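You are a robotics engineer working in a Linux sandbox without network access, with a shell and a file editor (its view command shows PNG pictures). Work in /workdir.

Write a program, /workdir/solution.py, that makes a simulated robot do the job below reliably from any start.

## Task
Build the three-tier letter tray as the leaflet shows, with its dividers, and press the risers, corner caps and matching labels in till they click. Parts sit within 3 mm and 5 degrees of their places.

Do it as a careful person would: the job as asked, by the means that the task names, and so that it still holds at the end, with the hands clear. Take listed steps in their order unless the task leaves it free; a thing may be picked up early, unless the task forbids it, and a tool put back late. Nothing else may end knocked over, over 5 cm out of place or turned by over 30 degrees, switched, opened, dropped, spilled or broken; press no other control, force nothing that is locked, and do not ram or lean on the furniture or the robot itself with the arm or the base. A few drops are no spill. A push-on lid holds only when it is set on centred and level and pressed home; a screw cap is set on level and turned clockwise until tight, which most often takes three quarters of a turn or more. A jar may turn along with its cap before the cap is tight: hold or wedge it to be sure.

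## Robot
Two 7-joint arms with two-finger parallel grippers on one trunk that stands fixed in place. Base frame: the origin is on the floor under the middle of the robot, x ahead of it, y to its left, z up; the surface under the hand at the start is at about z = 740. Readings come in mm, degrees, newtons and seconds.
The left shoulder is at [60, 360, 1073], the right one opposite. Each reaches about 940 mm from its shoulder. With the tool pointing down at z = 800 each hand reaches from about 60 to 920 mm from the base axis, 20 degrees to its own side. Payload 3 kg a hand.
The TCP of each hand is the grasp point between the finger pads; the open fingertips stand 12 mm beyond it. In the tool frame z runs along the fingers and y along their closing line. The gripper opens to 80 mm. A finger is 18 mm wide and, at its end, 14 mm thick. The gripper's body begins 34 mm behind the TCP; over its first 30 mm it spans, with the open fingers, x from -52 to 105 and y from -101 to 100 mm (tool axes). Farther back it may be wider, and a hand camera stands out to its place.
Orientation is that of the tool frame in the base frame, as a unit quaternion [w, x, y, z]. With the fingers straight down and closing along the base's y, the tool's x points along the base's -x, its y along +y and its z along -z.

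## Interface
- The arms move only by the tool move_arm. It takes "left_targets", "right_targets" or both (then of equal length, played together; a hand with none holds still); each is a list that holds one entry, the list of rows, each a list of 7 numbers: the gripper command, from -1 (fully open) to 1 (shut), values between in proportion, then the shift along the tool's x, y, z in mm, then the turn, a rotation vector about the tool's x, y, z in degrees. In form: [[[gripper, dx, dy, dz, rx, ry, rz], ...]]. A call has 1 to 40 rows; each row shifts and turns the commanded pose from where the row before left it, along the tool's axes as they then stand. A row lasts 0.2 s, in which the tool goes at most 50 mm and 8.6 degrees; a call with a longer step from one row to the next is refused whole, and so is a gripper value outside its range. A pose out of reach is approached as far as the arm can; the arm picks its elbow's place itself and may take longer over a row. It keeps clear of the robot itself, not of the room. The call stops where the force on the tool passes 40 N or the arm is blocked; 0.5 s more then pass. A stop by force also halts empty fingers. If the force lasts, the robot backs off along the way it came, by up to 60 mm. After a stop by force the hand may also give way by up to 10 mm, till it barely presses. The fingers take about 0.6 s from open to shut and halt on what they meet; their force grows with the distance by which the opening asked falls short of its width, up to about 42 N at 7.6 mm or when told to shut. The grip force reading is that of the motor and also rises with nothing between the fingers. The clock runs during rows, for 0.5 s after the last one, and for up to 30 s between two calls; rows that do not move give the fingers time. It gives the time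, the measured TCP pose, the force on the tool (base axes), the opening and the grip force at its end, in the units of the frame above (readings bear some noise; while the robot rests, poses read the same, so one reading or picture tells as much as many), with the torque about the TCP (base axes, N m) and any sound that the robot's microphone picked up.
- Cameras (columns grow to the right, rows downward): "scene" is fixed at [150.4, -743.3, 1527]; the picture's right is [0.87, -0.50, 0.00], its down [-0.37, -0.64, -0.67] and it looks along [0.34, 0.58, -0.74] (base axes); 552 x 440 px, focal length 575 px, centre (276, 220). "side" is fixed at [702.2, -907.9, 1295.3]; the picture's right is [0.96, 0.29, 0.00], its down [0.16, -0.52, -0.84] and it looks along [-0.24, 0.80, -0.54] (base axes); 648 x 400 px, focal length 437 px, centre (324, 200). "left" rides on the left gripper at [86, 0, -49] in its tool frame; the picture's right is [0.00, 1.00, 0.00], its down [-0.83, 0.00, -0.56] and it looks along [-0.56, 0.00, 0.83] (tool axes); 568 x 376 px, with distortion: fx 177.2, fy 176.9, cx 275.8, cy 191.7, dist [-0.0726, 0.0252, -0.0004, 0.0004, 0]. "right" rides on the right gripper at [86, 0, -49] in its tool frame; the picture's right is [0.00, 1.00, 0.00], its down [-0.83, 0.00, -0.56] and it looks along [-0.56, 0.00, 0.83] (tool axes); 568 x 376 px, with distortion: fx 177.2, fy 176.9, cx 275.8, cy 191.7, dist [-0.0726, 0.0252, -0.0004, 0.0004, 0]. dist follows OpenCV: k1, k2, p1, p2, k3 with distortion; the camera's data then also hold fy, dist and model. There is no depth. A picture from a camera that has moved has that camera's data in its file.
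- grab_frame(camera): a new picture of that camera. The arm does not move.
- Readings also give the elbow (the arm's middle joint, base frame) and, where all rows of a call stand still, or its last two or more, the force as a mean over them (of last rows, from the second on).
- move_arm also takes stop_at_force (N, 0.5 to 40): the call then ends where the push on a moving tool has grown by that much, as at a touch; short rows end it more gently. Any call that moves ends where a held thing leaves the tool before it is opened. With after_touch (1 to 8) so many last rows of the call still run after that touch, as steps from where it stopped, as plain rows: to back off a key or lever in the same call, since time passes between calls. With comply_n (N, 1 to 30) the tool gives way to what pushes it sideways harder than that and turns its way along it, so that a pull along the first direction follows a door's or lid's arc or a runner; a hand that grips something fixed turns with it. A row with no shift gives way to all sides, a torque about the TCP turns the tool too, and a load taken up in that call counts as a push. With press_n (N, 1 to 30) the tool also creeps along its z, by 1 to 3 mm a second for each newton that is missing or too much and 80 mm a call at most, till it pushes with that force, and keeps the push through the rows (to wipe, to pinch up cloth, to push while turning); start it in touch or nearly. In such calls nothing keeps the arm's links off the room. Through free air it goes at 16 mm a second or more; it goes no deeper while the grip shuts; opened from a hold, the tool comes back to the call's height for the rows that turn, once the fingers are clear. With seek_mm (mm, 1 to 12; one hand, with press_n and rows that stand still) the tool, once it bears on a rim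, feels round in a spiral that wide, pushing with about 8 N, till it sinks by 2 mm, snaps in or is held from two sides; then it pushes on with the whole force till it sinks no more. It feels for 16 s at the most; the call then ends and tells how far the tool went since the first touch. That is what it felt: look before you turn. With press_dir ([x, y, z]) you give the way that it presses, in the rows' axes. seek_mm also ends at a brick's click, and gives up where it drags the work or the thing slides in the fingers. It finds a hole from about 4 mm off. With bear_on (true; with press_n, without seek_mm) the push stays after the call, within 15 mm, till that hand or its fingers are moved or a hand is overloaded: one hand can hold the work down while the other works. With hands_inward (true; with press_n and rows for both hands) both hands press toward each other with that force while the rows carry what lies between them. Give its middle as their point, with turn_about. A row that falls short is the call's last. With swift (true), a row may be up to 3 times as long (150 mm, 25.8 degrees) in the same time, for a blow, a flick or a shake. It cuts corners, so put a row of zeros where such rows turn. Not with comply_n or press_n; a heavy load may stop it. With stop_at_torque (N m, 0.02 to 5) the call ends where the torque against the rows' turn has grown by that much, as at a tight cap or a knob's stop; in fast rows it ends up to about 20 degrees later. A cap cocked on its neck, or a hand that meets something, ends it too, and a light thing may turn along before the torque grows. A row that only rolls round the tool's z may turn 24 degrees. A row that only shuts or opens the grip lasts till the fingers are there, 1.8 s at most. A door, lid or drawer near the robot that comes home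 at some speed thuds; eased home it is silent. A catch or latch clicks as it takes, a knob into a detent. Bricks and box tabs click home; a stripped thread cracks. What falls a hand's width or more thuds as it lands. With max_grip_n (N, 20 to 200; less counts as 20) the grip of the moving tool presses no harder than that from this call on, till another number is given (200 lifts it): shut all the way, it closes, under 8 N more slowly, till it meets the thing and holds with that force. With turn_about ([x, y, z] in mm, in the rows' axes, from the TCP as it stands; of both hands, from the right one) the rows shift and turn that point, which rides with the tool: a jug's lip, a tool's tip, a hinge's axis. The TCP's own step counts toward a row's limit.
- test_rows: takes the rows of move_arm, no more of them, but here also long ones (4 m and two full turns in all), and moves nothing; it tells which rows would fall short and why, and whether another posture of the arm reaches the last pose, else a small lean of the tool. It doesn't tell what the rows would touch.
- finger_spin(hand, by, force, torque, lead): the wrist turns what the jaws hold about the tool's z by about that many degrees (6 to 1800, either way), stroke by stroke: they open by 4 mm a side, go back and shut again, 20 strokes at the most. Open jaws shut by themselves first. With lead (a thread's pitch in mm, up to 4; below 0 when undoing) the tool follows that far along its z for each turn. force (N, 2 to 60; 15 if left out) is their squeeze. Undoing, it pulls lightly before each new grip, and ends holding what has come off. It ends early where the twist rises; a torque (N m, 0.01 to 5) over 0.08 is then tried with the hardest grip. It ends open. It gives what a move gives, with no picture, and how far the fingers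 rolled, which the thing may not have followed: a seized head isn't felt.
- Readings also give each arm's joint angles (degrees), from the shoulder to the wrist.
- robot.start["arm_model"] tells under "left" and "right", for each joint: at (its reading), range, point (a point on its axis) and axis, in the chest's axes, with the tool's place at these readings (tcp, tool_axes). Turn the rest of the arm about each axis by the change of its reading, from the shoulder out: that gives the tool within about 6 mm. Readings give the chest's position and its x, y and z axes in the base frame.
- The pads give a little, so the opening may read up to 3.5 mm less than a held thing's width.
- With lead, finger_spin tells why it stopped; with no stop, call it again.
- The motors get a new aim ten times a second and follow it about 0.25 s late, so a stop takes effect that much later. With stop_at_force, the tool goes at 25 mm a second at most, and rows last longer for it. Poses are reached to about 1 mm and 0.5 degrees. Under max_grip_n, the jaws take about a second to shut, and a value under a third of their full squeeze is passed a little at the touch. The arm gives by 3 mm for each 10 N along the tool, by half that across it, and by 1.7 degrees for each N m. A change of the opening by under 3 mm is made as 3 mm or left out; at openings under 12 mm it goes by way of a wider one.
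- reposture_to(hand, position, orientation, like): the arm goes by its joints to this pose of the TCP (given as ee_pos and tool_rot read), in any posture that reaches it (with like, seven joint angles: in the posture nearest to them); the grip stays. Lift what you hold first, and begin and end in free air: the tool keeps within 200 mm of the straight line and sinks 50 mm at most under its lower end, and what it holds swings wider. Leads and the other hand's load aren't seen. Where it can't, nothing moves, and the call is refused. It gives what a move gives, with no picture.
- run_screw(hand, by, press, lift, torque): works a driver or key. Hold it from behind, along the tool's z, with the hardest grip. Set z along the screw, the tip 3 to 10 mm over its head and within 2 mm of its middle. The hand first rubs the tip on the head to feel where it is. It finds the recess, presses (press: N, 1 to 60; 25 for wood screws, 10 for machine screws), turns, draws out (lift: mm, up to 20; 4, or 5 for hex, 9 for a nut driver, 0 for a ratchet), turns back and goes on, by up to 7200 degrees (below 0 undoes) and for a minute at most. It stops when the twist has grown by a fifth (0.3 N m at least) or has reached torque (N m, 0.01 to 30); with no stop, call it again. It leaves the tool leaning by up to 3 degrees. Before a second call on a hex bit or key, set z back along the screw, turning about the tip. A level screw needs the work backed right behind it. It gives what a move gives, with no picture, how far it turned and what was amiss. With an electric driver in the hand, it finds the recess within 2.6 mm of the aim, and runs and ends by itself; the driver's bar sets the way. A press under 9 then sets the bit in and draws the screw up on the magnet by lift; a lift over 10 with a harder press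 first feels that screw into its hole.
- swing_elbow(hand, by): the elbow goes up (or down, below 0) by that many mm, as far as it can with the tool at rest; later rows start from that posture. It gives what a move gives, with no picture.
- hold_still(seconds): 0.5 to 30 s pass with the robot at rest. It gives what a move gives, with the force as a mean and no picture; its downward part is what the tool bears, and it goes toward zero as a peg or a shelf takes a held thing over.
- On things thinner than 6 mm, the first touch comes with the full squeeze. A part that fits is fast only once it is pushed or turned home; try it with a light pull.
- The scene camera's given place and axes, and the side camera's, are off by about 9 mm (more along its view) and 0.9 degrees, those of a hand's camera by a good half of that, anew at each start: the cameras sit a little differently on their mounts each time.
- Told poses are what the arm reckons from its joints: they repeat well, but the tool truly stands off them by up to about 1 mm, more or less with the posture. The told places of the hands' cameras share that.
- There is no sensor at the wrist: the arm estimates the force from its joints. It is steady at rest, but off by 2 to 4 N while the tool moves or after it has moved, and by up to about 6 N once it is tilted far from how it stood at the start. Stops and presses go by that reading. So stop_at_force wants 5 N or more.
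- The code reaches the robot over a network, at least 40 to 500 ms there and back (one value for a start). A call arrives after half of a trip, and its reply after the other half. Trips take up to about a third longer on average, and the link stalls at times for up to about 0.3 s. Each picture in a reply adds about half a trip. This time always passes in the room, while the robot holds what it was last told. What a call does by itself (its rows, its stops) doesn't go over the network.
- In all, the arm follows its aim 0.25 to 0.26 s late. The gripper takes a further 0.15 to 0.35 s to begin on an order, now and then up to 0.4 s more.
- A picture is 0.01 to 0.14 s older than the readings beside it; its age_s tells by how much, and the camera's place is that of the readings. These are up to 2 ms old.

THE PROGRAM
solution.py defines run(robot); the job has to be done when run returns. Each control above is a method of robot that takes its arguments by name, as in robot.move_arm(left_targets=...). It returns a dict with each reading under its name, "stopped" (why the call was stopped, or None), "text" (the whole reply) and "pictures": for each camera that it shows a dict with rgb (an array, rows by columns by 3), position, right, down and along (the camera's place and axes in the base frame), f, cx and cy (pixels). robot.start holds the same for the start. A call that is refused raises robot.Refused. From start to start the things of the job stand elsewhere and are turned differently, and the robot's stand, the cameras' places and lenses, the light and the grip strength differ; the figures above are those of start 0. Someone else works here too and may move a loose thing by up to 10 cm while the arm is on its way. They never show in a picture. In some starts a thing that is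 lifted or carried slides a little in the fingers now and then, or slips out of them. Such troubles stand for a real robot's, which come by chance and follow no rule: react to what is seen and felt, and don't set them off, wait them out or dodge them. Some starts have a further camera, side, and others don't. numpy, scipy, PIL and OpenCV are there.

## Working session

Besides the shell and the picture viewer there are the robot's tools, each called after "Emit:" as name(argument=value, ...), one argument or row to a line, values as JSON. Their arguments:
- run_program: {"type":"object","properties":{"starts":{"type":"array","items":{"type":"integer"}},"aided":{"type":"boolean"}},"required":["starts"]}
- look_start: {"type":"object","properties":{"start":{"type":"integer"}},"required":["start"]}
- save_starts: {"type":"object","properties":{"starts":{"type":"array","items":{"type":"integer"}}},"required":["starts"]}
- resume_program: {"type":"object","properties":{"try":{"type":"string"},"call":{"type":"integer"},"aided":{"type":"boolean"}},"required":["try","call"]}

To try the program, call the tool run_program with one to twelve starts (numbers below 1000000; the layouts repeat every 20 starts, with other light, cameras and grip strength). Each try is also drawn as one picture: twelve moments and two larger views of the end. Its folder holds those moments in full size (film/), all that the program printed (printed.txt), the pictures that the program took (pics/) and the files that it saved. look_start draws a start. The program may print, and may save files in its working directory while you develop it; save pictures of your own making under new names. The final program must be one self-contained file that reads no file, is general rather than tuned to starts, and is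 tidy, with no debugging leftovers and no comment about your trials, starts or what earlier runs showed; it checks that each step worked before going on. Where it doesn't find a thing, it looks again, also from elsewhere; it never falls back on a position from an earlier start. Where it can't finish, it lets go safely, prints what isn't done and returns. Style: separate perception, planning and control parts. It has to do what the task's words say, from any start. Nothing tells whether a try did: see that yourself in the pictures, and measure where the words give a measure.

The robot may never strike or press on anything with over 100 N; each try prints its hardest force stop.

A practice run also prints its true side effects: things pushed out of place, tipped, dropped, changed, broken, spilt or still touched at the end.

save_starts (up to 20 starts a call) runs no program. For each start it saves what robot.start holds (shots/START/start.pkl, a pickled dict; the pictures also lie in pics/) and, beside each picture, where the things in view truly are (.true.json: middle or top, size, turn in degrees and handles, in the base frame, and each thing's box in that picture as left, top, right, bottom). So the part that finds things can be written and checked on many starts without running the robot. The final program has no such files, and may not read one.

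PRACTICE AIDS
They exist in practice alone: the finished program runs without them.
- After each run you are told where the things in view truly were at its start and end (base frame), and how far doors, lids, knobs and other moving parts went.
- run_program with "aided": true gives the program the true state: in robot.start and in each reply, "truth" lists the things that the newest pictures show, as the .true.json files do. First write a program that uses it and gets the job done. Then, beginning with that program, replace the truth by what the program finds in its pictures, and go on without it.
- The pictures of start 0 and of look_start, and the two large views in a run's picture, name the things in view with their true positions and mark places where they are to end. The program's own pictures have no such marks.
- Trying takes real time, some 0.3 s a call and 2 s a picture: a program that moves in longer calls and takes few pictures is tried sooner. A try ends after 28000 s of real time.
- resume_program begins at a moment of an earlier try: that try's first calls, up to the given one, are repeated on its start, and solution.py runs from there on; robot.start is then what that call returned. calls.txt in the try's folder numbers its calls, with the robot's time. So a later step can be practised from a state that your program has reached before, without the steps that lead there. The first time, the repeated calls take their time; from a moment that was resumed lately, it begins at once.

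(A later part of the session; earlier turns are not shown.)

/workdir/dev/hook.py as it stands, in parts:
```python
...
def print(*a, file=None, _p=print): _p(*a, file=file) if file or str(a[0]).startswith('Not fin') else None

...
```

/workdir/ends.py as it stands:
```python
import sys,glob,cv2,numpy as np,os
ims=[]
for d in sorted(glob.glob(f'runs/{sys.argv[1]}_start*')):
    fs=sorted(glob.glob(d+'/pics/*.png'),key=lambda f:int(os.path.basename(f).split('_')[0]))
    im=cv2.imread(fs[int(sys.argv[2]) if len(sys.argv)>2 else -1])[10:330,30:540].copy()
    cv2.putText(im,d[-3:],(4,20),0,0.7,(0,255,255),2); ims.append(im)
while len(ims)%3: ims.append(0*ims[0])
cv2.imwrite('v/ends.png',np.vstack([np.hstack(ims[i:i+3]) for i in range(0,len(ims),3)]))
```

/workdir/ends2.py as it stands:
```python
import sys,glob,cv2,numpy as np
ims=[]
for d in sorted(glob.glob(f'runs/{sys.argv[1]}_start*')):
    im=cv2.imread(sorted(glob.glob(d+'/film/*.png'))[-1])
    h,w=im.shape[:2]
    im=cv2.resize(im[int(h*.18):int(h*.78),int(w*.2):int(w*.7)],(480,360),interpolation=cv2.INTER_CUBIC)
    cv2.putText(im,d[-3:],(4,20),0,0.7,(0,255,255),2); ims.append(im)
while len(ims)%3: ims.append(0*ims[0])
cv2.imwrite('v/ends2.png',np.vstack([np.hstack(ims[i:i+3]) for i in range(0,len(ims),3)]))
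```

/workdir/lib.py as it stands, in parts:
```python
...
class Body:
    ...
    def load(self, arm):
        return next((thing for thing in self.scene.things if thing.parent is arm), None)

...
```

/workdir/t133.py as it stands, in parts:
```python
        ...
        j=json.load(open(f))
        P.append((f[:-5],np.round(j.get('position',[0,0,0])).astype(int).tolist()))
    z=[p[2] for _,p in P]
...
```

View /workdir/v/caps.png

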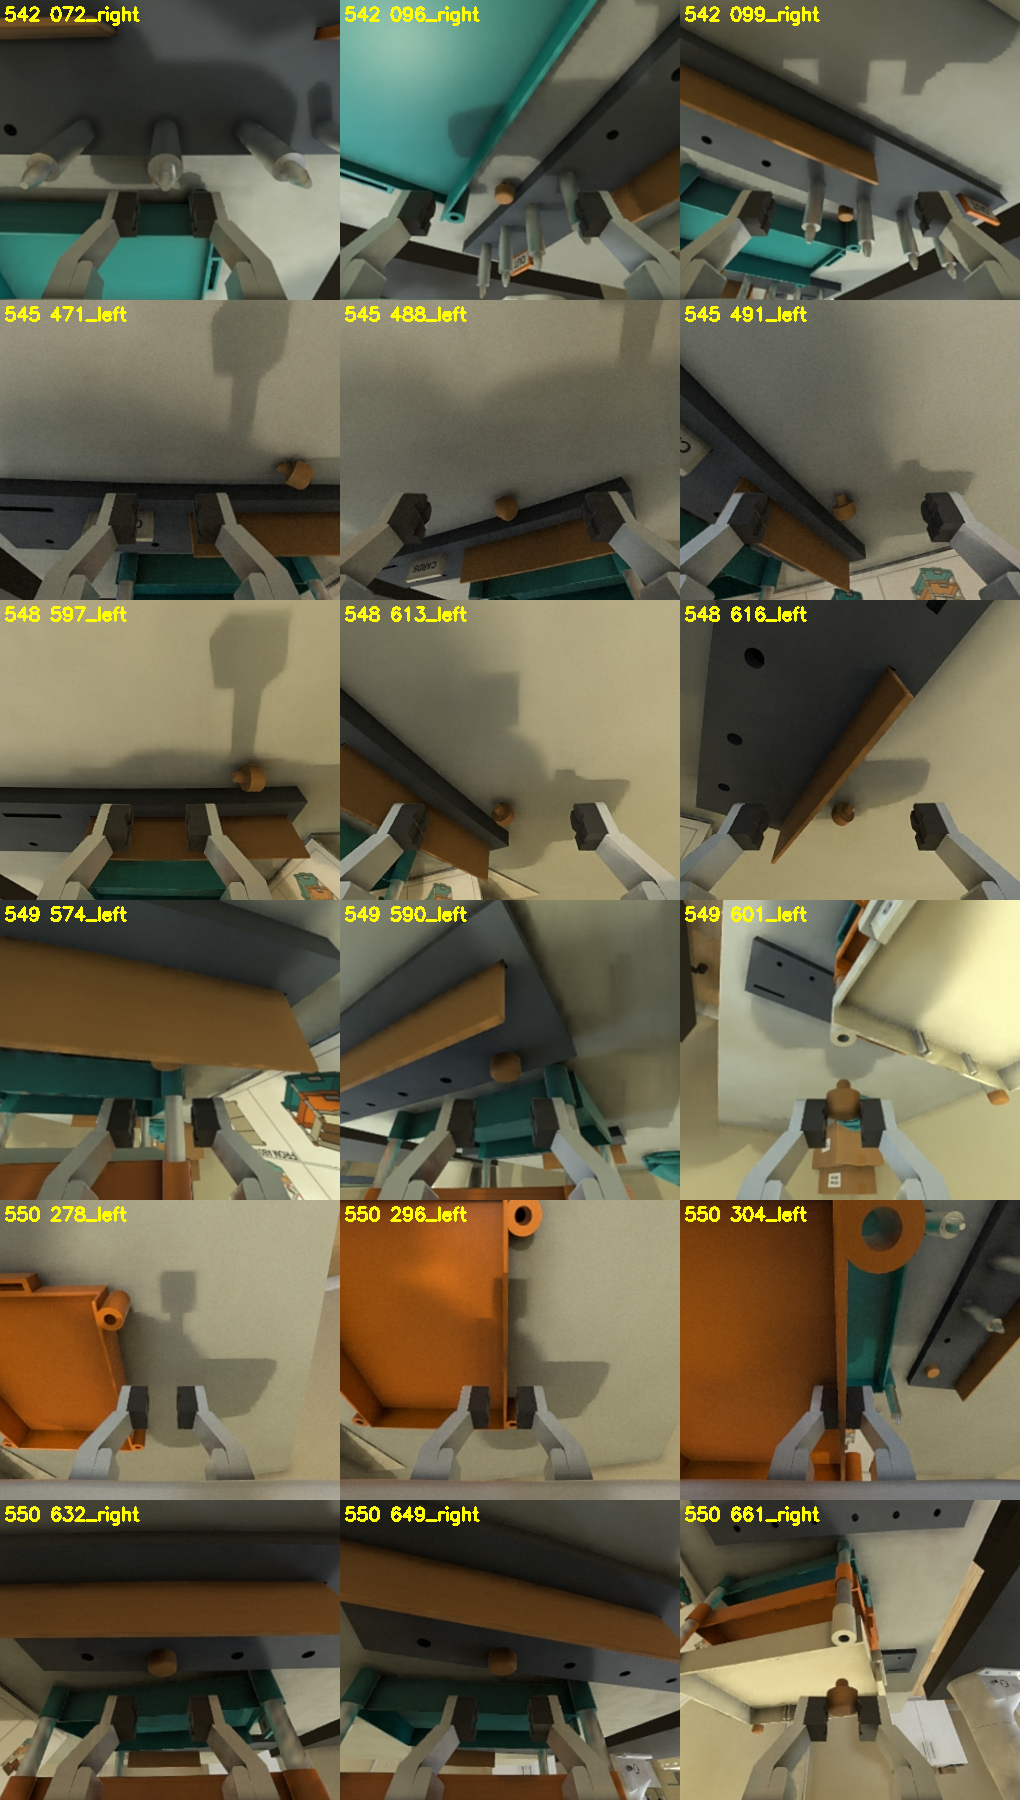

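Emit:
run_program(
  starts=[553,554,555,556,557,558,559,560,577,579,592,594],
)

```text
start 553: the program ran to its end; ended at 1330 s after 633 calls; force stops 0; side effects: none; picture: runs/044_start553/film.png
truly, at the start (base frame, mm): teal letter tray middle [488.0, 15.0, 756.0], turned -93.0 degrees; orange letter tray middle [447.0, 453.0, 755.0], turned 104.0 degrees; cream letter tray middle [470.0, -449.0, 755.0], turned -140.0 degrees; tray divider middle [534.0, 226.0, 765.0], turned 0.0 degrees; tray divider middle [528.0, -187.0, 765.0], turned 0.0 degrees; aluminium riser middle [331.0, 171.0, 777.0], turned -90.0 degrees; aluminium riser middle [325.0, -133.0, 777.0], turned -90.0 degrees; aluminium riser middle [381.0, 171.0, 777.0], turned -90.0 degrees; aluminium riser middle [375.0, -133.0, 777.0], turned -90.0 degrees; teal label tab middle [328.0, 225.0, 760.0], turned 0.0 degrees; aluminium riser middle [431.0, 171.0, 777.0], turned -90.0 degrees; aluminium riser middle [425.0, -133.0, 777.0], turned -90.0 degrees; aluminium riser middle [481.0, 172.0, 777.0], turned -90.0 degrees; aluminium riser middle [475.0, -133.0, 777.0], turned -90.0 degrees; orange label tab middle [322.0, -187.0, 760.0], turned 0.0 degrees; corner cap middle [526.0, 260.0, 749.0], turned 175.0 degrees
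truly, at the end (base frame, mm): teal letter tray middle [489.0, 15.0, 756.0], turned -93.0 degrees; orange letter tray middle [490.0, 15.0, 829.0], turned -93.0 degrees; cream letter tray middle [490.0, 16.0, 901.0], turned -93.0 degrees; tray divider middle [465.0, 17.0, 909.0], turned -93.0 degrees; tray divider middle [536.0, 13.0, 909.0], turned 87.0 degrees; aluminium riser middle [597.0, 99.0, 795.0], turned -82.0 degrees; aluminium riser middle [597.0, 99.0, 867.0], turned -48.0 degrees; aluminium riser middle [401.0, 108.0, 795.0], turned -92.0 degrees; aluminium riser middle [393.0, -68.0, 795.0], turned -62.0 degrees; teal label tab middle [379.0, 20.0, 762.0], turned -93.0 degrees; aluminium riser middle [393.0, -68.0, 867.0], turned 162.0 degrees; aluminium riser middle [589.0, -77.0, 867.0], turned -3.0 degrees; aluminium riser middle [401.0, 108.0, 867.0], turned -134.0 degrees; aluminium riser middle [589.0, -77.0, 795.0], turned -93.0 degrees; corner cap middle [402.0, 108.0, 918.0], turned 98.0 degrees; corner cap middle [597.0, 99.0, 918.0], turned -169.0 degrees

start 554: the program ran to its end; ended at 1467 s after 716 calls; force stops 0; side effects: none; picture: runs/044_start554/film.png
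truly, at the start (base frame, mm): teal letter tray middle [455.0, -25.0, 756.0], turned -97.0 degrees; orange letter tray middle [471.0, 381.0, 755.0], turned 153.0 degrees; cream letter tray middle [463.0, -430.0, 755.0], turned 79.0 degrees; tray divider middle [528.0, 177.0, 765.0], turned 0.0 degrees; tray divider middle [528.0, -237.0, 765.0], turned 0.0 degrees; aluminium riser middle [325.0, 123.0, 777.0], turned -90.0 degrees; aluminium riser middle [325.0, -183.0, 777.0], turned -90.0 degrees; aluminium riser middle [375.0, 123.0, 777.0], turned -90.0 degrees; aluminium riser middle [375.0, -183.0, 777.0], turned -90.0 degrees; teal label tab middle [322.0, 177.0, 760.0], turned 0.0 degrees; aluminium riser middle [425.0, 123.0, 777.0], turned -90.0 degrees; aluminium riser middle [425.0, -183.0, 777.0], turned -90.0 degrees; aluminium riser middle [475.0, 123.0, 777.0], turned -90.0 degrees; aluminium riser middle [475.0, -183.0, 777.0], turned -90.0 degrees; orange label tab middle [322.0, -237.0, 760.0], turned 0.0 degrees; corner cap middle [525.0, 123.0, 756.0], turned -90.0 degrees
truly, at the end (base frame, mm): teal letter tray middle [454.0, -17.0, 756.0], turned -100.0 degrees; orange letter tray middle [454.0, -18.0, 829.0], turned -100.0 degrees; cream letter tray middle [454.0, -18.0, 901.0], turned -100.0 degrees; tray divider middle [430.0, -14.0, 909.0], turned -100.0 degrees; tray divider middle [499.0, -26.0, 909.0], turned 80.0 degrees; aluminium riser middle [571.0, 51.0, 795.0], turned -115.0 degrees; aluminium riser middle [571.0, 51.0, 867.0], turned -85.0 degrees; aluminium riser middle [540.0, -122.0, 795.0], turned -55.0 degrees; aluminium riser middle [541.0, -122.0, 867.0], turned -115.0 degrees; teal label tab middle [345.0,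 2.0, 762.0], turned -100.0 degrees; aluminium riser middle [378.0, 85.0, 795.0], turned -116.0 degrees; aluminium riser middle [378.0, 85.0, 867.0], turned 50.0 degrees; aluminium riser middle [347.0, -88.0, 795.0], turned 20.0 degrees; aluminium riser middle [348.0, -88.0, 867.0], turned -68.0 degrees; orange label tab middle [346.0, 2.0, 834.0], turned 80.0 degrees; corner cap middle [378.0, 85.0, 918.0], turned -115.0 degrees
cap: the cap is not where it was

start 555: the program ran to its end; ended at 1456 s after 813 calls; force stops 0; side effects: none; picture: runs/044_start555/film.png
truly, at the start (base frame, mm): teal letter tray middle [490.0, 20.0, 756.0], turned -90.0 degrees; orange letter tray middle [399.0, 455.0, 755.0], turned 50.0 degrees; cream letter tray middle [441.0, -380.0, 755.0], turned -86.0 degrees; tray divider middle [528.0, 227.0, 765.0], turned 0.0 degrees; tray divider middle [529.0, -169.0, 765.0], turned 1.0 degrees; aluminium riser middle [325.0, 173.0, 777.0], turned -90.0 degrees; aluminium riser middle [326.0, -118.0, 777.0], turned -89.0 degrees; aluminium riser middle [375.0, 173.0, 777.0], turned -90.0 degrees; aluminium riser middle [376.0, -117.0, 777.0], turned -89.0 degrees; teal label tab middle [322.0, 227.0, 760.0], turned 0.0 degrees; aluminium riser middle [425.0, 173.0, 777.0], turned -90.0 degrees; aluminium riser middle [426.0, -117.0, 777.0], turned -89.0 degrees; aluminium riser middle [475.0, 173.0, 777.0], turned -90.0 degrees; aluminium riser middle [476.0, -116.0, 777.0], turned -89.0 degrees; orange label tab middle [324.0, -172.0, 760.0], turned 1.0 degrees; corner cap middle [522.0, 145.0, 749.0], turned -136.0 degrees
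truly, at the end (base frame, mm): teal letter tray middle [487.0, 22.0, 756.0], turned -91.0 degrees; orange letter tray middle [487.0, 21.0, 829.0], turned -91.0 degrees; cream letter tray middle [488.0, 22.0, 901.0], turned -91.0 degrees; tray divider middle [463.0, 22.0, 909.0], turned -91.0 degrees; tray divider middle [533.0, 21.0, 909.0], turned 89.0 degrees; aluminium riser middle [592.0, 108.0, 795.0], turned 28.0 degrees; aluminium riser middle [592.0, 107.0, 867.0], turned -166.0 degrees; aluminium riser middle [589.0, -69.0, 867.0], turned -105.0 degrees; aluminium riser middle [393.0, -65.0, 795.0], turned -106.0 degrees; teal label tab middle [377.0, 23.0, 762.0], turned -91.0 degrees; aluminium riser middle [396.0, 111.0, 867.0], turned -31.0 degrees; aluminium riser middle [396.0, 111.0, 795.0], turned 74.0 degrees; aluminium riser middle [393.0, -65.0, 867.0], turned -47.0 degrees; aluminium riser middle [589.0, -68.0, 795.0], turned -91.0 degrees; orange label tab middle [377.0, 23.0, 834.0], turned -91.0 degrees; corner cap middle [593.0, 108.0, 918.0], turned -32.0 degrees
cap: the cap has moved
cap: the cap has moved
cap: the part slipped out of the fingers

start 556: the program ran to its end; ended at 1225 s after 704 calls; force stops 0; side effects: none; picture: runs/044_start556/film.png
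truly, at the start (base frame, mm): teal letter tray middle [479.0, 19.0, 756.0], turned -85.0 degrees; orange letter tray middle [500.0, 464.0, 755.0], turned 116.0 degrees; cream letter tray middle [441.0, -418.0, 755.0], turned 17.0 degrees; tray divider middle [525.0, 217.0, 765.0], turned -1.0 degrees; tray divider middle [538.0, -180.0, 765.0], turned -1.0 degrees; aluminium riser middle [321.0, 167.0, 777.0], turned -91.0 degrees; aluminium riser middle [336.0, -121.0, 777.0], turned -91.0 degrees; aluminium riser middle [371.0, 166.0, 777.0], turned -91.0 degrees; aluminium riser middle [386.0, -122.0, 777.0], turned -91.0 degrees; teal label tab middle [319.0, 221.0, 760.0], turned -1.0 degrees; aluminium riser middle [421.0, 165.0, 777.0], turned -91.0 degrees; aluminium riser middle [436.0, -123.0, 777.0], turned -91.0 degrees; aluminium riser middle [471.0, 164.0, 777.0], turned -91.0 degrees; aluminium riser middle [486.0, -125.0, 777.0], turned -91.0 degrees; orange label tab middle [332.0, -175.0, 760.0], turned -1.0 degrees; corner cap middle [521.0, 163.0, 756.0], turned -91.0 degrees
truly, at the end (base frame, mm): teal letter tray middle [476.0, 20.0, 756.0], turned -86.0 degrees; orange letter tray middle [476.0, 20.0, 829.0], turned -86.0 degrees; cream letter tray middle [477.0, 19.0, 901.0], turned -86.0 degrees; tray divider middle [452.0, 18.0, 909.0], turned -86.0 degrees; tray divider middle [521.0, 23.0, 909.0], turned 94.0 degrees; aluminium riser middle [572.0, 115.0, 795.0], turned -101.0 degrees; aluminium riser middle [573.0, 115.0, 867.0], turned -101.0 degrees; aluminium riser middle [586.0, -61.0, 867.0], turned 140.0 degrees; aluminium riser middle [585.0, -60.0, 795.0], turned 155.0 degrees; teal label tab middle [366.0, 12.0,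 762.0], turned 94.0 degrees; aluminium riser middle [390.0, -75.0, 867.0], turned 169.0 degrees; aluminium riser middle [377.0, 101.0, 795.0], turned -59.0 degrees; aluminium riser middle [377.0, 101.0, 867.0], turned -176.0 degrees; aluminium riser middle [390.0, -75.0, 795.0], turned -176.0 degrees; orange label tab middle [366.0, 12.0, 834.0], turned 94.0 degrees; corner cap middle [378.0, 100.0, 918.0], turned -176.0 degrees
teal label: the left arm fell short
teal label: the left arm fell short
orange tray: the orange tray is not where it was

start 557: the program ran to its end; ended at 1202 s after 664 calls; force stops 0; side effects: none; picture: runs/044_start557/film.png
truly, at the start (base frame, mm): teal letter tray middle [480.0, 22.0, 756.0], turned 101.0 degrees; orange letter tray middle [458.0, 447.0, 755.0], turned 152.0 degrees; cream letter tray middle [478.0, -451.0, 755.0], turned 97.0 degrees; tray divider middle [528.0, 227.0, 765.0], turned 0.0 degrees; tray divider middle [528.0, -187.0, 765.0], turned 0.0 degrees; aluminium riser middle [325.0, 173.0, 777.0], turned -90.0 degrees; aluminium riser middle [325.0, -133.0, 777.0], turned -90.0 degrees; aluminium riser middle [375.0, 173.0, 777.0], turned -90.0 degrees; aluminium riser middle [375.0, -133.0, 777.0], turned -90.0 degrees; teal label tab middle [322.0, 227.0, 760.0], turned 0.0 degrees; aluminium riser middle [425.0, 173.0, 777.0], turned -90.0 degrees; aluminium riser middle [425.0, -133.0, 777.0], turned -90.0 degrees; aluminium riser middle [475.0, 173.0, 777.0], turned -90.0 degrees; aluminium riser middle [475.0, -133.0, 777.0], turned -90.0 degrees; orange label tab middle [322.0, -187.0, 760.0], turned 0.0 degrees; corner cap middle [525.0, 173.0, 756.0], turned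 -90.0 degrees
truly, at the end (base frame, mm): teal letter tray middle [480.0, 21.0, 756.0], turned 100.0 degrees; orange letter tray middle [481.0, 21.0, 829.0], turned 100.0 degrees; cream letter tray middle [481.0, 22.0, 901.0], turned 100.0 degrees; tray divider middle [505.0, 26.0, 909.0], turned -80.0 degrees; tray divider middle [436.0, 14.0, 909.0], turned 100.0 degrees; aluminium riser middle [395.0, -84.0, 795.0], turned -110.0 degrees; aluminium riser middle [395.0, -84.0, 867.0], turned 86.0 degrees; aluminium riser middle [588.0, -49.0, 867.0], turned 145.0 degrees; aluminium riser middle [363.0, 89.0, 795.0], turned -65.0 degrees; teal label tab middle [589.0, 41.0, 762.0], turned -80.0 degrees; aluminium riser middle [556.0, 124.0, 867.0], turned -20.0 degrees; aluminium riser middle [588.0, -48.0, 795.0], turned -80.0 degrees; aluminium riser middle [556.0, 125.0, 795.0], turned -90.0 degrees; aluminium riser middle [363.0, 90.0, 867.0], turned -4.0 degrees; orange label tab middle [589.0, 41.0, 834.0], turned 100.0 degrees; corner cap middle [588.0, -48.0, 918.0], turned -21.0 degrees
riser: the part slipped out of the fingers

start 558: the program ran to its end; ended at 1402 s after 663 calls; force stops 0; side effects: none; picture: runs/044_start558/film.png
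truly, at the start (base frame, mm): teal letter tray middle [473.0, 16.0, 756.0], turned -94.0 degrees; orange letter tray middle [399.0, 400.0, 755.0], turned -175.0 degrees; cream letter tray middle [427.0, -412.0, 755.0], turned -19.0 degrees; tray divider middle [528.0, 227.0, 765.0], turned 0.0 degrees; tray divider middle [528.0, -187.0, 765.0], turned 0.0 degrees; aluminium riser middle [325.0, 173.0, 777.0], turned -90.0 degrees; aluminium riser middle [325.0, -133.0, 777.0], turned -90.0 degrees; aluminium riser middle [375.0, 173.0, 777.0], turned -90.0 degrees; aluminium riser middle [375.0, -133.0, 777.0], turned -90.0 degrees; teal label tab middle [322.0, 227.0, 760.0], turned 0.0 degrees; aluminium riser middle [425.0, 173.0, 777.0], turned -90.0 degrees; aluminium riser middle [425.0, -133.0, 777.0], turned -90.0 degrees; aluminium riser middle [475.0, 173.0, 777.0], turned -90.0 degrees; aluminium riser middle [475.0, -133.0, 777.0], turned -90.0 degrees; orange label tab middle [322.0, -187.0, 760.0], turned 0.0 degrees; corner cap middle [525.0, 173.0, 756.0], turned -90.0 degrees
truly, at the end (base frame, mm): teal letter tray middle [474.0, 17.0, 756.0], turned -95.0 degrees; orange letter tray middle [475.0, 17.0, 829.0], turned -95.0 degrees; cream letter tray middle [475.0, 16.0, 901.0], turned -95.0 degrees; tray divider middle [450.0, 18.0, 909.0], turned -95.0 degrees; tray divider middle [520.0, 13.0, 909.0], turned 85.0 degrees; aluminium riser middle [585.0, 95.0, 795.0], turned 25.0 degrees; aluminium riser middle [585.0, 95.0, 867.0], turned -81.0 degrees; aluminium riser middle [569.0, -80.0, 795.0], turned -126.0 degrees; aluminium riser middle [570.0, -80.0, 867.0], turned 25.0 degrees; teal label tab middle [364.0, 27.0, 762.0],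 turned -95.0 degrees; aluminium riser middle [390.0, 113.0, 795.0], turned -51.0 degrees; aluminium riser middle [375.0, -63.0, 867.0], turned -66.0 degrees; aluminium riser middle [390.0, 112.0, 867.0], turned -95.0 degrees; aluminium riser middle [374.0, -63.0, 795.0], turned -65.0 degrees; orange label tab middle [365.0, 26.0, 834.0], turned 85.0 degrees; corner cap middle [375.0, -63.0, 918.0], turned -35.0 degrees

start 559: the program ran to its end; ended at 1185 s after 631 calls; force stops 0; side effects: none; picture: runs/044_start559/film.png
truly, at the start (base frame, mm): teal letter tray middle [525.0, 53.0, 756.0], turned 87.0 degrees; orange letter tray middle [524.0, 485.0, 755.0], turned 38.0 degrees; cream letter tray middle [462.0, -315.0, 755.0], turned 106.0 degrees; tray divider middle [528.0, 277.0, 765.0], turned 0.0 degrees; tray divider middle [528.0, -137.0, 765.0], turned 0.0 degrees; aluminium riser middle [325.0, 223.0, 777.0], turned -90.0 degrees; aluminium riser middle [325.0, -83.0, 777.0], turned -90.0 degrees; aluminium riser middle [375.0, 223.0, 777.0], turned -90.0 degrees; aluminium riser middle [375.0, -83.0, 777.0], turned -90.0 degrees; teal label tab middle [322.0, 277.0, 760.0], turned 0.0 degrees; aluminium riser middle [425.0, 223.0, 777.0], turned -90.0 degrees; aluminium riser middle [425.0, -83.0, 777.0], turned -90.0 degrees; aluminium riser middle [475.0, 223.0, 777.0], turned -90.0 degrees; aluminium riser middle [475.0, -83.0, 777.0], turned -90.0 degrees; orange label tab middle [322.0, -137.0, 760.0], turned 0.0 degrees; corner cap middle [493.0, 192.0, 749.0], turned -86.0 degrees
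truly, at the end (base frame, mm): teal letter tray middle [524.0, 55.0, 756.0], turned 86.0 degrees; orange letter tray middle [525.0, 54.0, 829.0], turned 85.0 degrees; cream letter tray middle [525.0, 55.0, 901.0], turned 85.0 degrees; tray divider middle [550.0, 52.0, 909.0], turned -95.0 degrees; tray divider middle [480.0, 59.0, 909.0], turned 85.0 degrees; aluminium riser middle [415.0, -25.0, 795.0], turned 10.0 degrees; aluminium riser middle [415.0, -25.0, 867.0], turned 100.0 degrees; aluminium riser middle [429.0, 150.0, 867.0], turned 131.0 degrees; aluminium riser middle [611.0, -41.0, 867.0], turned 57.0 degrees; teal label tab middle [634.0, 46.0, 762.0], turned 85.0 degrees; aluminium riser middle [624.0, 135.0, 867.0], turned -65.0 degrees; aluminium riser middle [428.0, 150.0, 795.0], turned 161.0 degrees; aluminium riser middle [624.0, 135.0, 795.0], turned -139.0 degrees; aluminium riser middle [610.0, -40.0, 795.0], turned -79.0 degrees; orange label tab middle [635.0, 46.0, 834.0], turned 85.0 degrees; corner cap middle [415.0, -25.0, 918.0], turned -76.0 degrees

start 560: the program ran to its end; ended at 1160 s after 645 calls; force stops 0; side effects: none; picture: runs/044_start560/film.png
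truly, at the start (base frame, mm): teal letter tray middle [540.0, -30.0, 756.0], turned -90.0 degrees; orange letter tray middle [617.0, 400.0, 755.0], turned 33.0 degrees; cream letter tray middle [451.0, -414.0, 755.0], turned -173.0 degrees; tray divider middle [578.0, 177.0, 765.0], turned 0.0 degrees; tray divider middle [578.0, -237.0, 765.0], turned 0.0 degrees; aluminium riser middle [375.0, 123.0, 777.0], turned -90.0 degrees; aluminium riser middle [375.0, -183.0, 777.0], turned -90.0 degrees; aluminium riser middle [425.0, 123.0, 777.0], turned -90.0 degrees; aluminium riser middle [425.0, -183.0, 777.0], turned -90.0 degrees; teal label tab middle [372.0, 177.0, 760.0], turned 0.0 degrees; aluminium riser middle [475.0, 123.0, 777.0], turned -90.0 degrees; aluminium riser middle [475.0, -183.0, 777.0], turned -90.0 degrees; aluminium riser middle [525.0, 123.0, 777.0], turned -90.0 degrees; aluminium riser middle [525.0, -183.0, 777.0], turned -90.0 degrees; orange label tab middle [372.0, -237.0, 760.0], turned 0.0 degrees; corner cap middle [575.0, 123.0, 756.0], turned -90.0 degrees
truly, at the end (base frame, mm): teal letter tray middle [538.0, -29.0, 756.0], turned -90.0 degrees; orange letter tray middle [538.0, -29.0, 829.0], turned -90.0 degrees; cream letter tray middle [538.0, -29.0, 901.0], turned -90.0 degrees; tray divider middle [513.0, -29.0, 909.0], turned -90.0 degrees; tray divider middle [583.0, -29.0, 909.0], turned 90.0 degrees; aluminium riser middle [641.0, 59.0, 795.0], turned 30.0 degrees; aluminium riser middle [642.0, 59.0, 867.0], turned -91.0 degrees; aluminium riser middle [445.0, 59.0, 795.0], turned -122.0 degrees; aluminium riser middle [642.0, -117.0, 867.0], turned -92.0 degrees; teal label tab middle [428.0, -29.0,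 762.0], turned -90.0 degrees; aluminium riser middle [446.0, 59.0, 867.0], turned 180.0 degrees; aluminium riser middle [445.0, -117.0, 795.0], turned -136.0 degrees; aluminium riser middle [446.0, -117.0, 867.0], turned -30.0 degrees; aluminium riser middle [641.0, -117.0, 795.0], turned 105.0 degrees; orange label tab middle [428.0, -29.0, 834.0], turned 90.0 degrees; corner cap middle [446.0, 60.0, 918.0], turned -166.0 degrees

start 577: the program ran to its end; ended at 1254 s after 695 calls; force stops 0; side effects: none; picture: runs/044_start577/film.png
truly, at the start (base frame, mm): teal letter tray middle [480.0, 22.0, 756.0], turned 101.0 degrees; orange letter tray middle [458.0, 447.0, 755.0], turned 152.0 degrees; cream letter tray middle [478.0, -451.0, 755.0], turned 97.0 degrees; tray divider middle [528.0, 227.0, 765.0], turned 0.0 degrees; tray divider middle [528.0, -187.0, 765.0], turned 0.0 degrees; aluminium riser middle [325.0, 173.0, 777.0], turned -90.0 degrees; aluminium riser middle [325.0, -133.0, 777.0], turned -90.0 degrees; aluminium riser middle [375.0, 173.0, 777.0], turned -90.0 degrees; aluminium riser middle [375.0, -133.0, 777.0], turned -90.0 degrees; teal label tab middle [322.0, 227.0, 760.0], turned 0.0 degrees; aluminium riser middle [425.0, 173.0, 777.0], turned -90.0 degrees; aluminium riser middle [425.0, -133.0, 777.0], turned -90.0 degrees; aluminium riser middle [475.0, 173.0, 777.0], turned -90.0 degrees; aluminium riser middle [475.0, -133.0, 777.0], turned -90.0 degrees; orange label tab middle [322.0, -187.0, 760.0], turned 0.0 degrees; corner cap middle [525.0, 173.0, 756.0], turned -90.0 degrees
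truly, at the end (base frame, mm): teal letter tray middle [419.0, 16.0, 756.0], turned 102.0 degrees; orange letter tray middle [419.0, 15.0, 829.0], turned 102.0 degrees; cream letter tray middle [419.0, 15.0, 901.0], turned 102.0 degrees; tray divider middle [375.0, 5.0, 909.0], turned -78.0 degrees; tray divider middle [444.0, 20.0, 909.0], turned 102.0 degrees; aluminium riser middle [335.0, -91.0, 795.0], turned 11.0 degrees; aluminium riser middle [335.0, -92.0, 867.0], turned -62.0 degrees; aluminium riser middle [527.0, -52.0, 867.0], turned -79.0 degrees; aluminium riser middle [300.0, 81.0, 795.0], turned 71.0 degrees; teal label tab middle [527.0, 38.0, 762.0], turned -78.0 degrees; aluminium riser middle [492.0, 120.0, 867.0], turned 177.0 degrees; aluminium riser middle [527.0, -52.0, 795.0], turned 131.0 degrees; aluminium riser middle [492.0, 121.0, 795.0], turned 70.0 degrees; aluminium riser middle [300.0, 81.0, 867.0], turned -138.0 degrees; orange label tab middle [527.0, 37.0, 834.0], turned 102.0 degrees; corner cap middle [493.0, 119.0, 918.0], turned -168.0 degrees
cap: the cap is not where it was

start 579: the program ran to its end; ended at 1264 s after 656 calls; force stops 0; side effects: none; picture: runs/044_start579/film.png
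truly, at the start (base frame, mm): teal letter tray middle [525.0, 53.0, 756.0], turned 87.0 degrees; orange letter tray middle [524.0, 485.0, 755.0], turned 38.0 degrees; cream letter tray middle [462.0, -315.0, 755.0], turned 106.0 degrees; tray divider middle [528.0, 277.0, 765.0], turned 0.0 degrees; tray divider middle [528.0, -137.0, 765.0], turned 0.0 degrees; aluminium riser middle [325.0, 223.0, 777.0], turned -90.0 degrees; aluminium riser middle [325.0, -83.0, 777.0], turned -90.0 degrees; aluminium riser middle [375.0, 223.0, 777.0], turned -90.0 degrees; aluminium riser middle [375.0, -83.0, 777.0], turned -90.0 degrees; teal label tab middle [322.0, 277.0, 760.0], turned 0.0 degrees; aluminium riser middle [425.0, 223.0, 777.0], turned -90.0 degrees; aluminium riser middle [425.0, -83.0, 777.0], turned -90.0 degrees; aluminium riser middle [475.0, 223.0, 777.0], turned -90.0 degrees; aluminium riser middle [475.0, -83.0, 777.0], turned -90.0 degrees; orange label tab middle [322.0, -137.0, 760.0], turned 0.0 degrees; corner cap middle [493.0, 192.0, 749.0], turned -86.0 degrees
truly, at the end (base frame, mm): teal letter tray middle [526.0, 52.0, 756.0], turned 86.0 degrees; orange letter tray middle [526.0, 52.0, 829.0], turned 86.0 degrees; cream letter tray middle [527.0, 51.0, 901.0], turned 86.0 degrees; tray divider middle [551.0, 49.0, 909.0], turned -94.0 degrees; tray divider middle [481.0, 54.0, 909.0], turned 86.0 degrees; aluminium riser middle [416.0, -29.0, 795.0], turned -111.0 degrees; aluminium riser middle [417.0, -29.0, 867.0], turned -169.0 degrees; aluminium riser middle [429.0, 147.0, 867.0], turned 131.0 degrees; aluminium riser middle [624.0, 133.0, 795.0], turned -79.0 degrees; teal label tab middle [636.0, 44.0, 762.0], turned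 86.0 degrees; aluminium riser middle [612.0, -43.0, 867.0], turned 145.0 degrees; aluminium riser middle [429.0, 147.0, 795.0], turned -169.0 degrees; aluminium riser middle [625.0, 133.0, 867.0], turned -123.0 degrees; aluminium riser middle [612.0, -42.0, 795.0], turned 176.0 degrees; orange label tab middle [636.0, 44.0, 834.0], turned 86.0 degrees; corner cap middle [417.0, -29.0, 918.0], turned 45.0 degrees

start 592: the program ran to its end; ended at 1081 s after 631 calls; force stops 0; side effects: none; picture: runs/044_start592/film.png
truly, at the start (base frame, mm): teal letter tray middle [461.0, 18.0, 756.0], turned -94.0 degrees; orange letter tray middle [531.0, 455.0, 755.0], turned -140.0 degrees; cream letter tray middle [431.0, -371.0, 755.0], turned -15.0 degrees; tray divider middle [532.0, 222.0, 765.0], turned -1.0 degrees; tray divider middle [528.0, -187.0, 765.0], turned 0.0 degrees; aluminium riser middle [328.0, 172.0, 777.0], turned -91.0 degrees; aluminium riser middle [325.0, -133.0, 777.0], turned -90.0 degrees; aluminium riser middle [378.0, 171.0, 777.0], turned -91.0 degrees; aluminium riser middle [375.0, -133.0, 777.0], turned -90.0 degrees; teal label tab middle [326.0, 226.0, 760.0], turned -1.0 degrees; aluminium riser middle [428.0, 170.0, 777.0], turned -91.0 degrees; aluminium riser middle [425.0, -133.0, 777.0], turned -90.0 degrees; aluminium riser middle [478.0, 169.0, 777.0], turned -91.0 degrees; aluminium riser middle [475.0, -133.0, 777.0], turned -90.0 degrees; orange label tab middle [322.0, -187.0, 760.0], turned 0.0 degrees; corner cap middle [484.0, 257.0, 749.0], turned 141.0 degrees
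truly, at the end (base frame, mm): teal letter tray middle [458.0, 22.0, 756.0], turned -98.0 degrees; orange letter tray middle [459.0, 23.0, 829.0], turned -98.0 degrees; cream letter tray middle [460.0, 23.0, 901.0], turned -98.0 degrees; tray divider middle [435.0, 26.0, 909.0], turned -98.0 degrees; tray divider middle [504.0, 17.0, 909.0], turned 82.0 degrees; aluminium riser middle [573.0, 96.0, 795.0], turned 22.0 degrees; aluminium riser middle [354.0, -52.0, 795.0], turned 175.0 degrees; aluminium riser middle [549.0, -79.0, 795.0], turned -128.0 degrees; aluminium riser middle [549.0, -79.0, 867.0], turned 37.0 degrees; teal label tab middle [349.0, 37.0, 762.0], turned -98.0 degrees; aluminium riser middle [378.0, 122.0, 795.0], turned -68.0 degrees; aluminium riser middle [355.0, -52.0, 867.0], turned 172.0 degrees; aluminium riser middle [573.0, 96.0, 867.0], turned -157.0 degrees; aluminium riser middle [379.0, 123.0, 867.0], turned 38.0 degrees; orange label tab middle [350.0, 38.0, 834.0], turned 82.0 degrees; corner cap middle [574.0, 96.0, 918.0], turned 73.0 degrees

start 594: the program ran to its end; ended at 1099 s after 646 calls; force stops 0; side effects: none; picture: runs/044_start594/film.png
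truly, at the start (base frame, mm): teal letter tray middle [455.0, -25.0, 756.0], turned -97.0 degrees; orange letter tray middle [471.0, 381.0, 755.0], turned 153.0 degrees; cream letter tray middle [463.0, -430.0, 755.0], turned 79.0 degrees; tray divider middle [528.0, 177.0, 765.0], turned 0.0 degrees; tray divider middle [528.0, -237.0, 765.0], turned 0.0 degrees; aluminium riser middle [325.0, 123.0, 777.0], turned -90.0 degrees; aluminium riser middle [325.0, -183.0, 777.0], turned -90.0 degrees; aluminium riser middle [375.0, 123.0, 777.0], turned -90.0 degrees; aluminium riser middle [375.0, -183.0, 777.0], turned -90.0 degrees; teal label tab middle [322.0, 177.0, 760.0], turned 0.0 degrees; aluminium riser middle [425.0, 123.0, 777.0], turned -90.0 degrees; aluminium riser middle [425.0, -183.0, 777.0], turned -90.0 degrees; aluminium riser middle [475.0, 123.0, 777.0], turned -90.0 degrees; aluminium riser middle [475.0, -183.0, 777.0], turned -90.0 degrees; orange label tab middle [322.0, -237.0, 760.0], turned 0.0 degrees; corner cap middle [525.0, 123.0, 756.0], turned -90.0 degrees
truly, at the end (base frame, mm): teal letter tray middle [454.0, -23.0, 756.0], turned -98.0 degrees; orange letter tray middle [454.0, -22.0, 829.0], turned -99.0 degrees; cream letter tray middle [454.0, -23.0, 901.0], turned -99.0 degrees; tray divider middle [430.0, -19.0, 909.0], turned -99.0 degrees; tray divider middle [499.0, -29.0, 909.0], turned 81.0 degrees; aluminium riser middle [569.0, 49.0, 795.0], turned 22.0 degrees; aluminium riser middle [350.0, -96.0, 795.0], turned -68.0 degrees; aluminium riser middle [543.0, -125.0, 795.0], turned -114.0 degrees; aluminium riser middle [543.0, -125.0, 867.0], turned -114.0 degrees; teal label tab middle [345.0, -6.0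, 762.0], turned -99.0 degrees; aluminium riser middle [375.0, 78.0, 795.0], turned -83.0 degrees; aluminium riser middle [376.0, 78.0, 867.0], turned -144.0 degrees; aluminium riser middle [569.0, 49.0, 867.0], turned -25.0 degrees; aluminium riser middle [349.0, -96.0, 867.0], turned 171.0 degrees; orange label tab middle [345.0, -6.0, 834.0], turned 81.0 degrees; corner cap middle [375.0, 78.0, 918.0], turned -173.0 degrees
```

```bash
cd /workdir; python3 ends.py 044; python3 ends2.py 044
```

```text
(no output)
```

View /workdir/v/ends2.png

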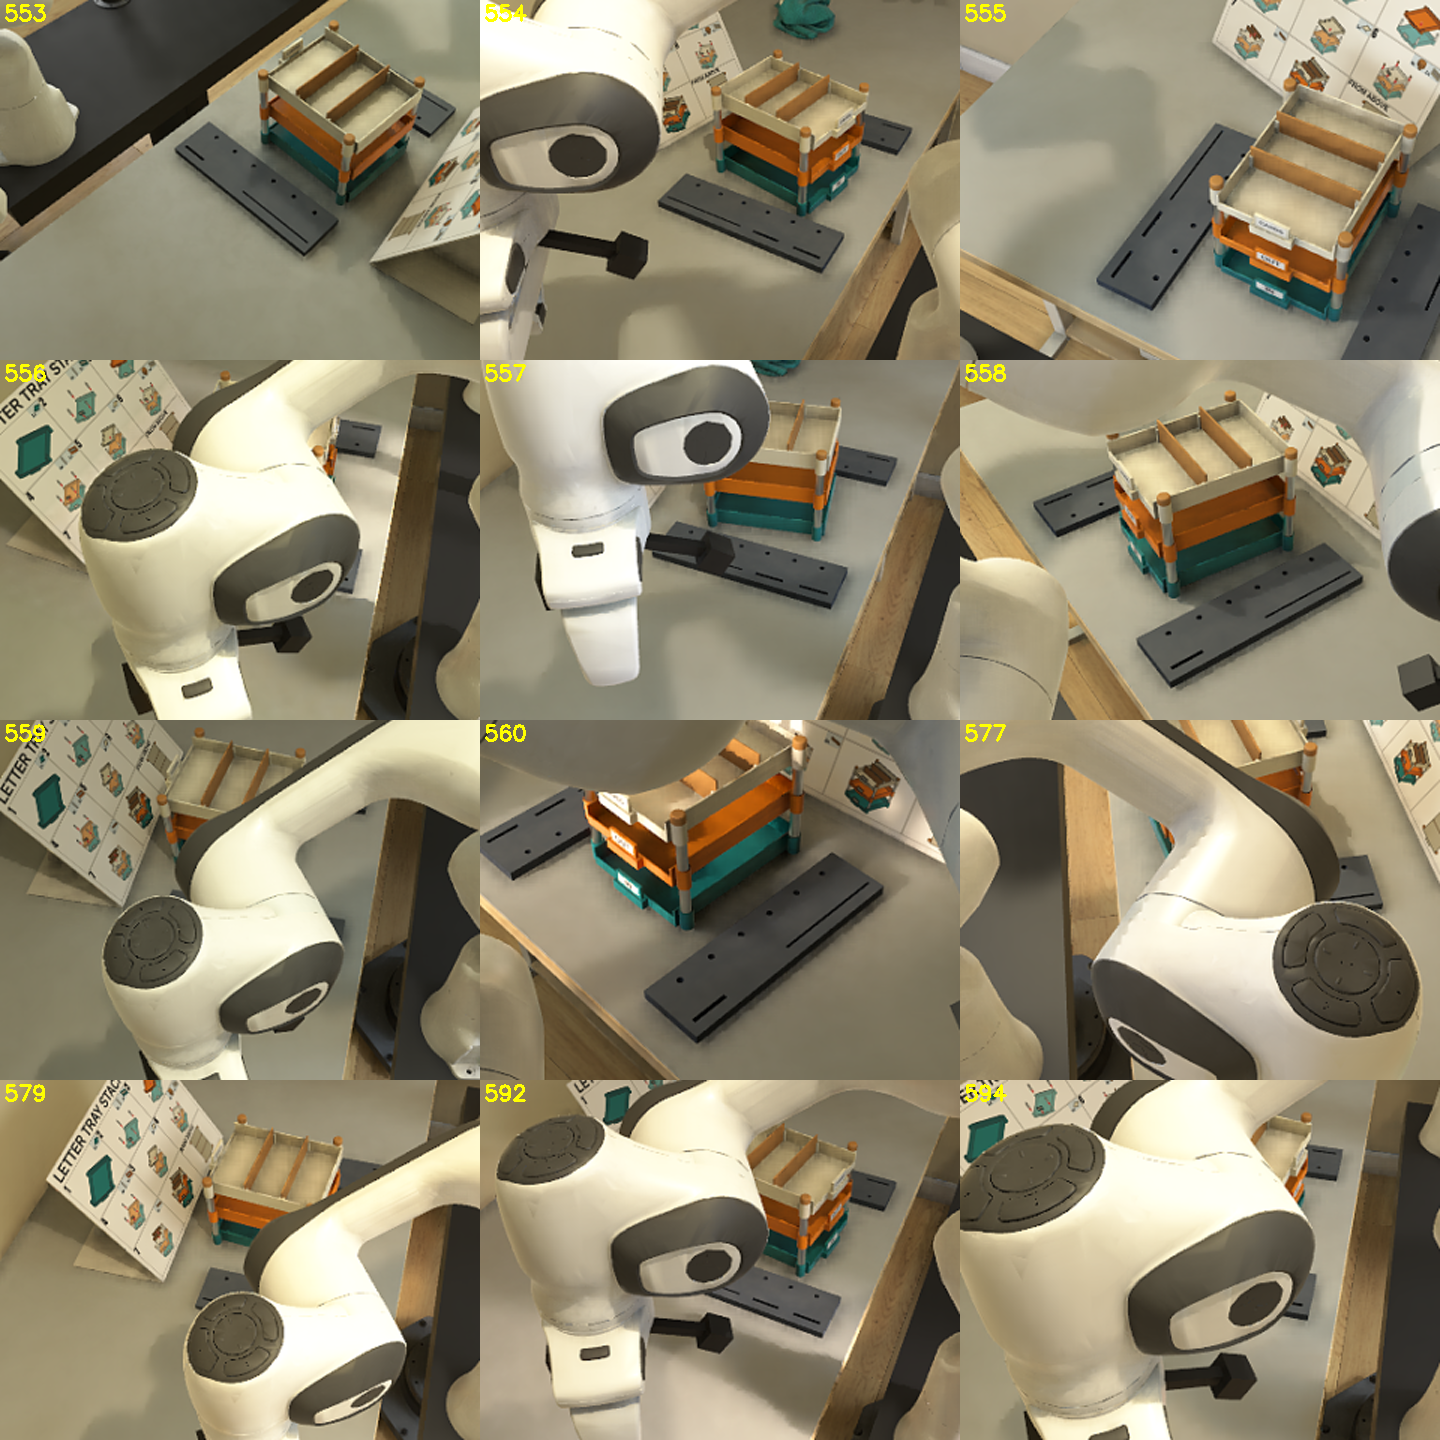

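View /workdir/v/ends.png

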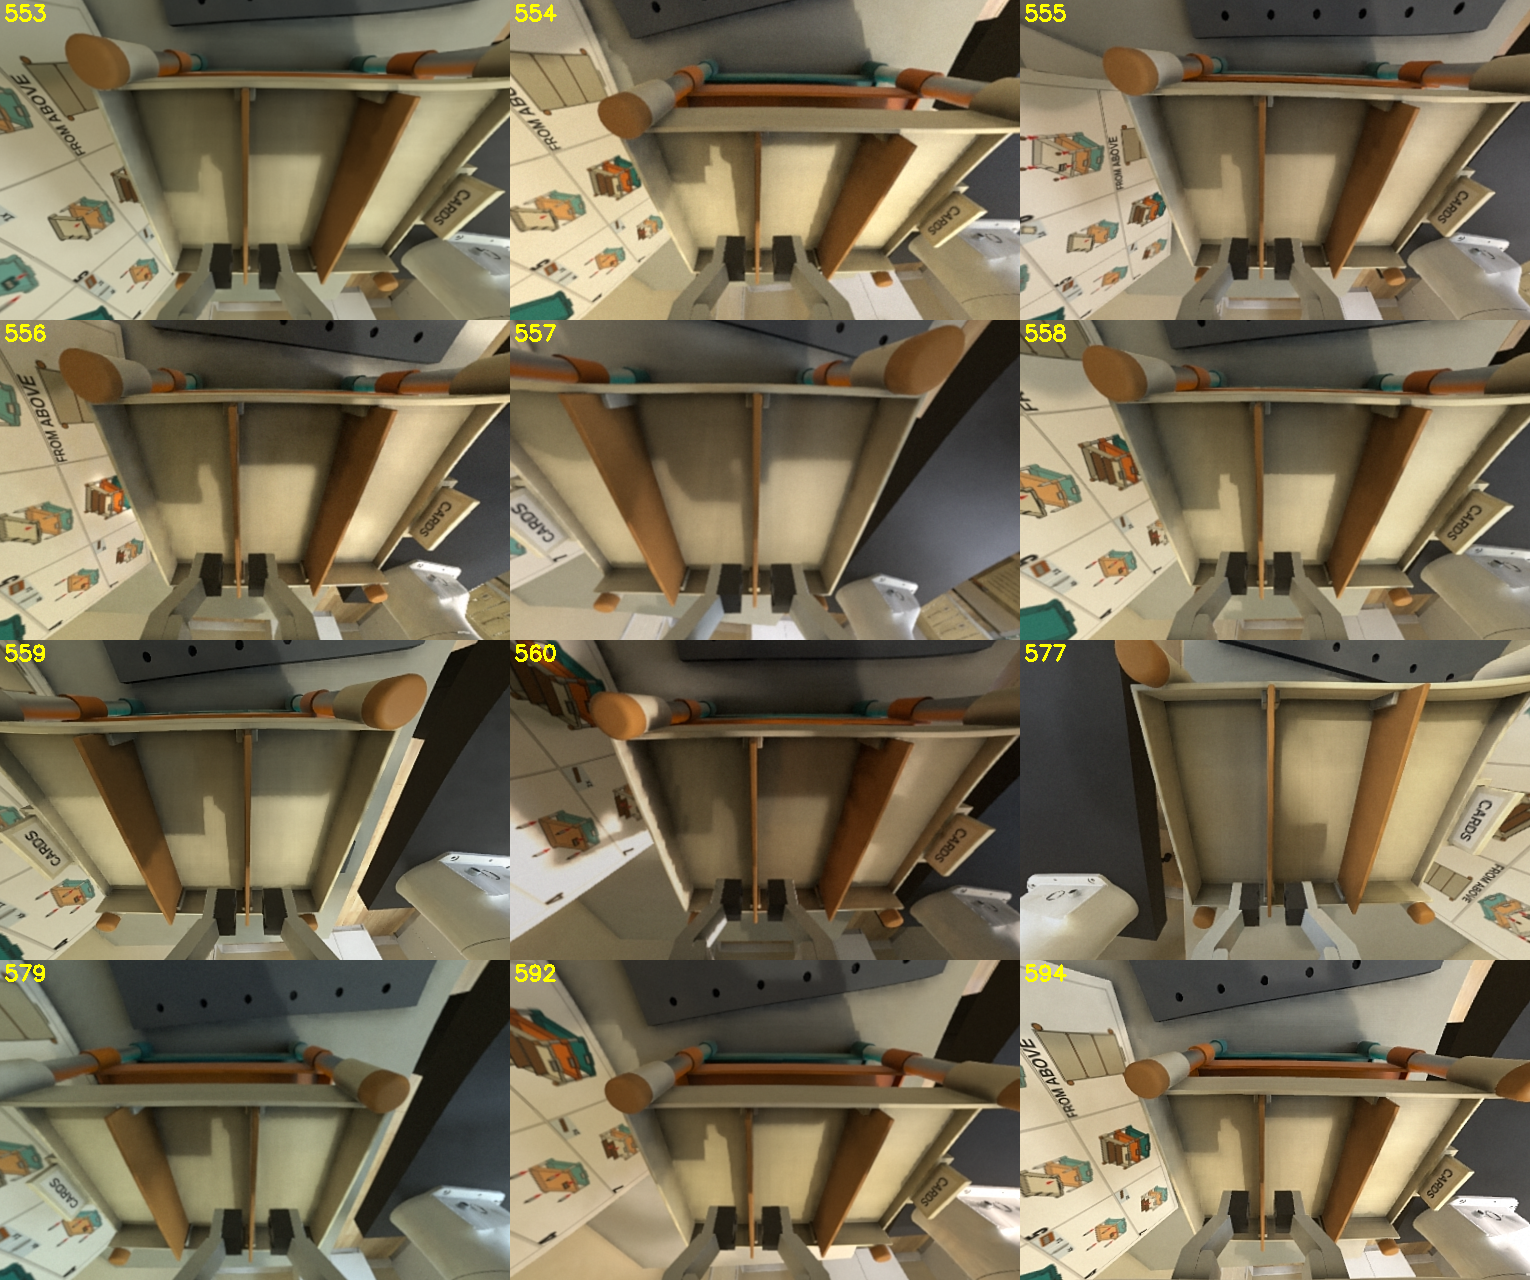

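```bash
cd /workdir && cat > t134.py <<'E'
import glob,json,os,cv2,numpy as np
fs=sorted(glob.glob('runs/044_start553/pics/*.json'),key=lambda f:int(os.path.basename(f).split('_')[0]))
lab=np.array([380,20,838.]); out=[]
for f in fs:
    j=json.load(open(f)); n=int(os.path.basename(f).split('_')[0])
    if n<430: continue
    d=lab-np.array(j['position']); z=d@j['along']
    if z>20:
        u=j['cx']+j['f']*(d@j['right'])/z; v=j['cy']+j['f']*(d@j['down'])/z
        if 30<u<540 and 30<v<350 and j['position'][0]<375: out.append((f[:-5],int(u),int(v)))
print(out)
ims=[]
for f,u,v in out[-4:]:
    im=cv2.imread(f+'.png'); cv2.circle(im,(u,v),40,(0,255,255),1); cv2.putText(im,os.path.basename(f),(4,20),0,0.6,(0,255,255),2); ims.append(cv2.resize(im,(480,318)))
while len(ims)<4: ims.append(np.zeros((318,480,3),np.uint8))
cv2.imwrite('v/a.png',np.vstack([np.hstack(ims[:2]),np.hstack(ims[2:])]))
ims=[]
for f in sorted(glob.glob('runs/044_start577/film/*.png')):
    im=cv2.imread(f); h,w=im.shape[:2]
    im=cv2.resize(im[int(h*.1):int(h*.75),int(w*.2):int(w*.7)],(320,260)); cv2.putText(im,os.path.basename(f),(4,20),0,0.6,(0,255,255),2); ims.append(im)
cv2.imwrite('v/b.png',np.vstack([np.hstack(ims[i:i+4]) for i in range(0,12,4)]))
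E
python3 t134.py
```

```text
[('runs/044_start553/pics/587_left', 366, 121), ('runs/044_start553/pics/598_left', 370, 127)]
```

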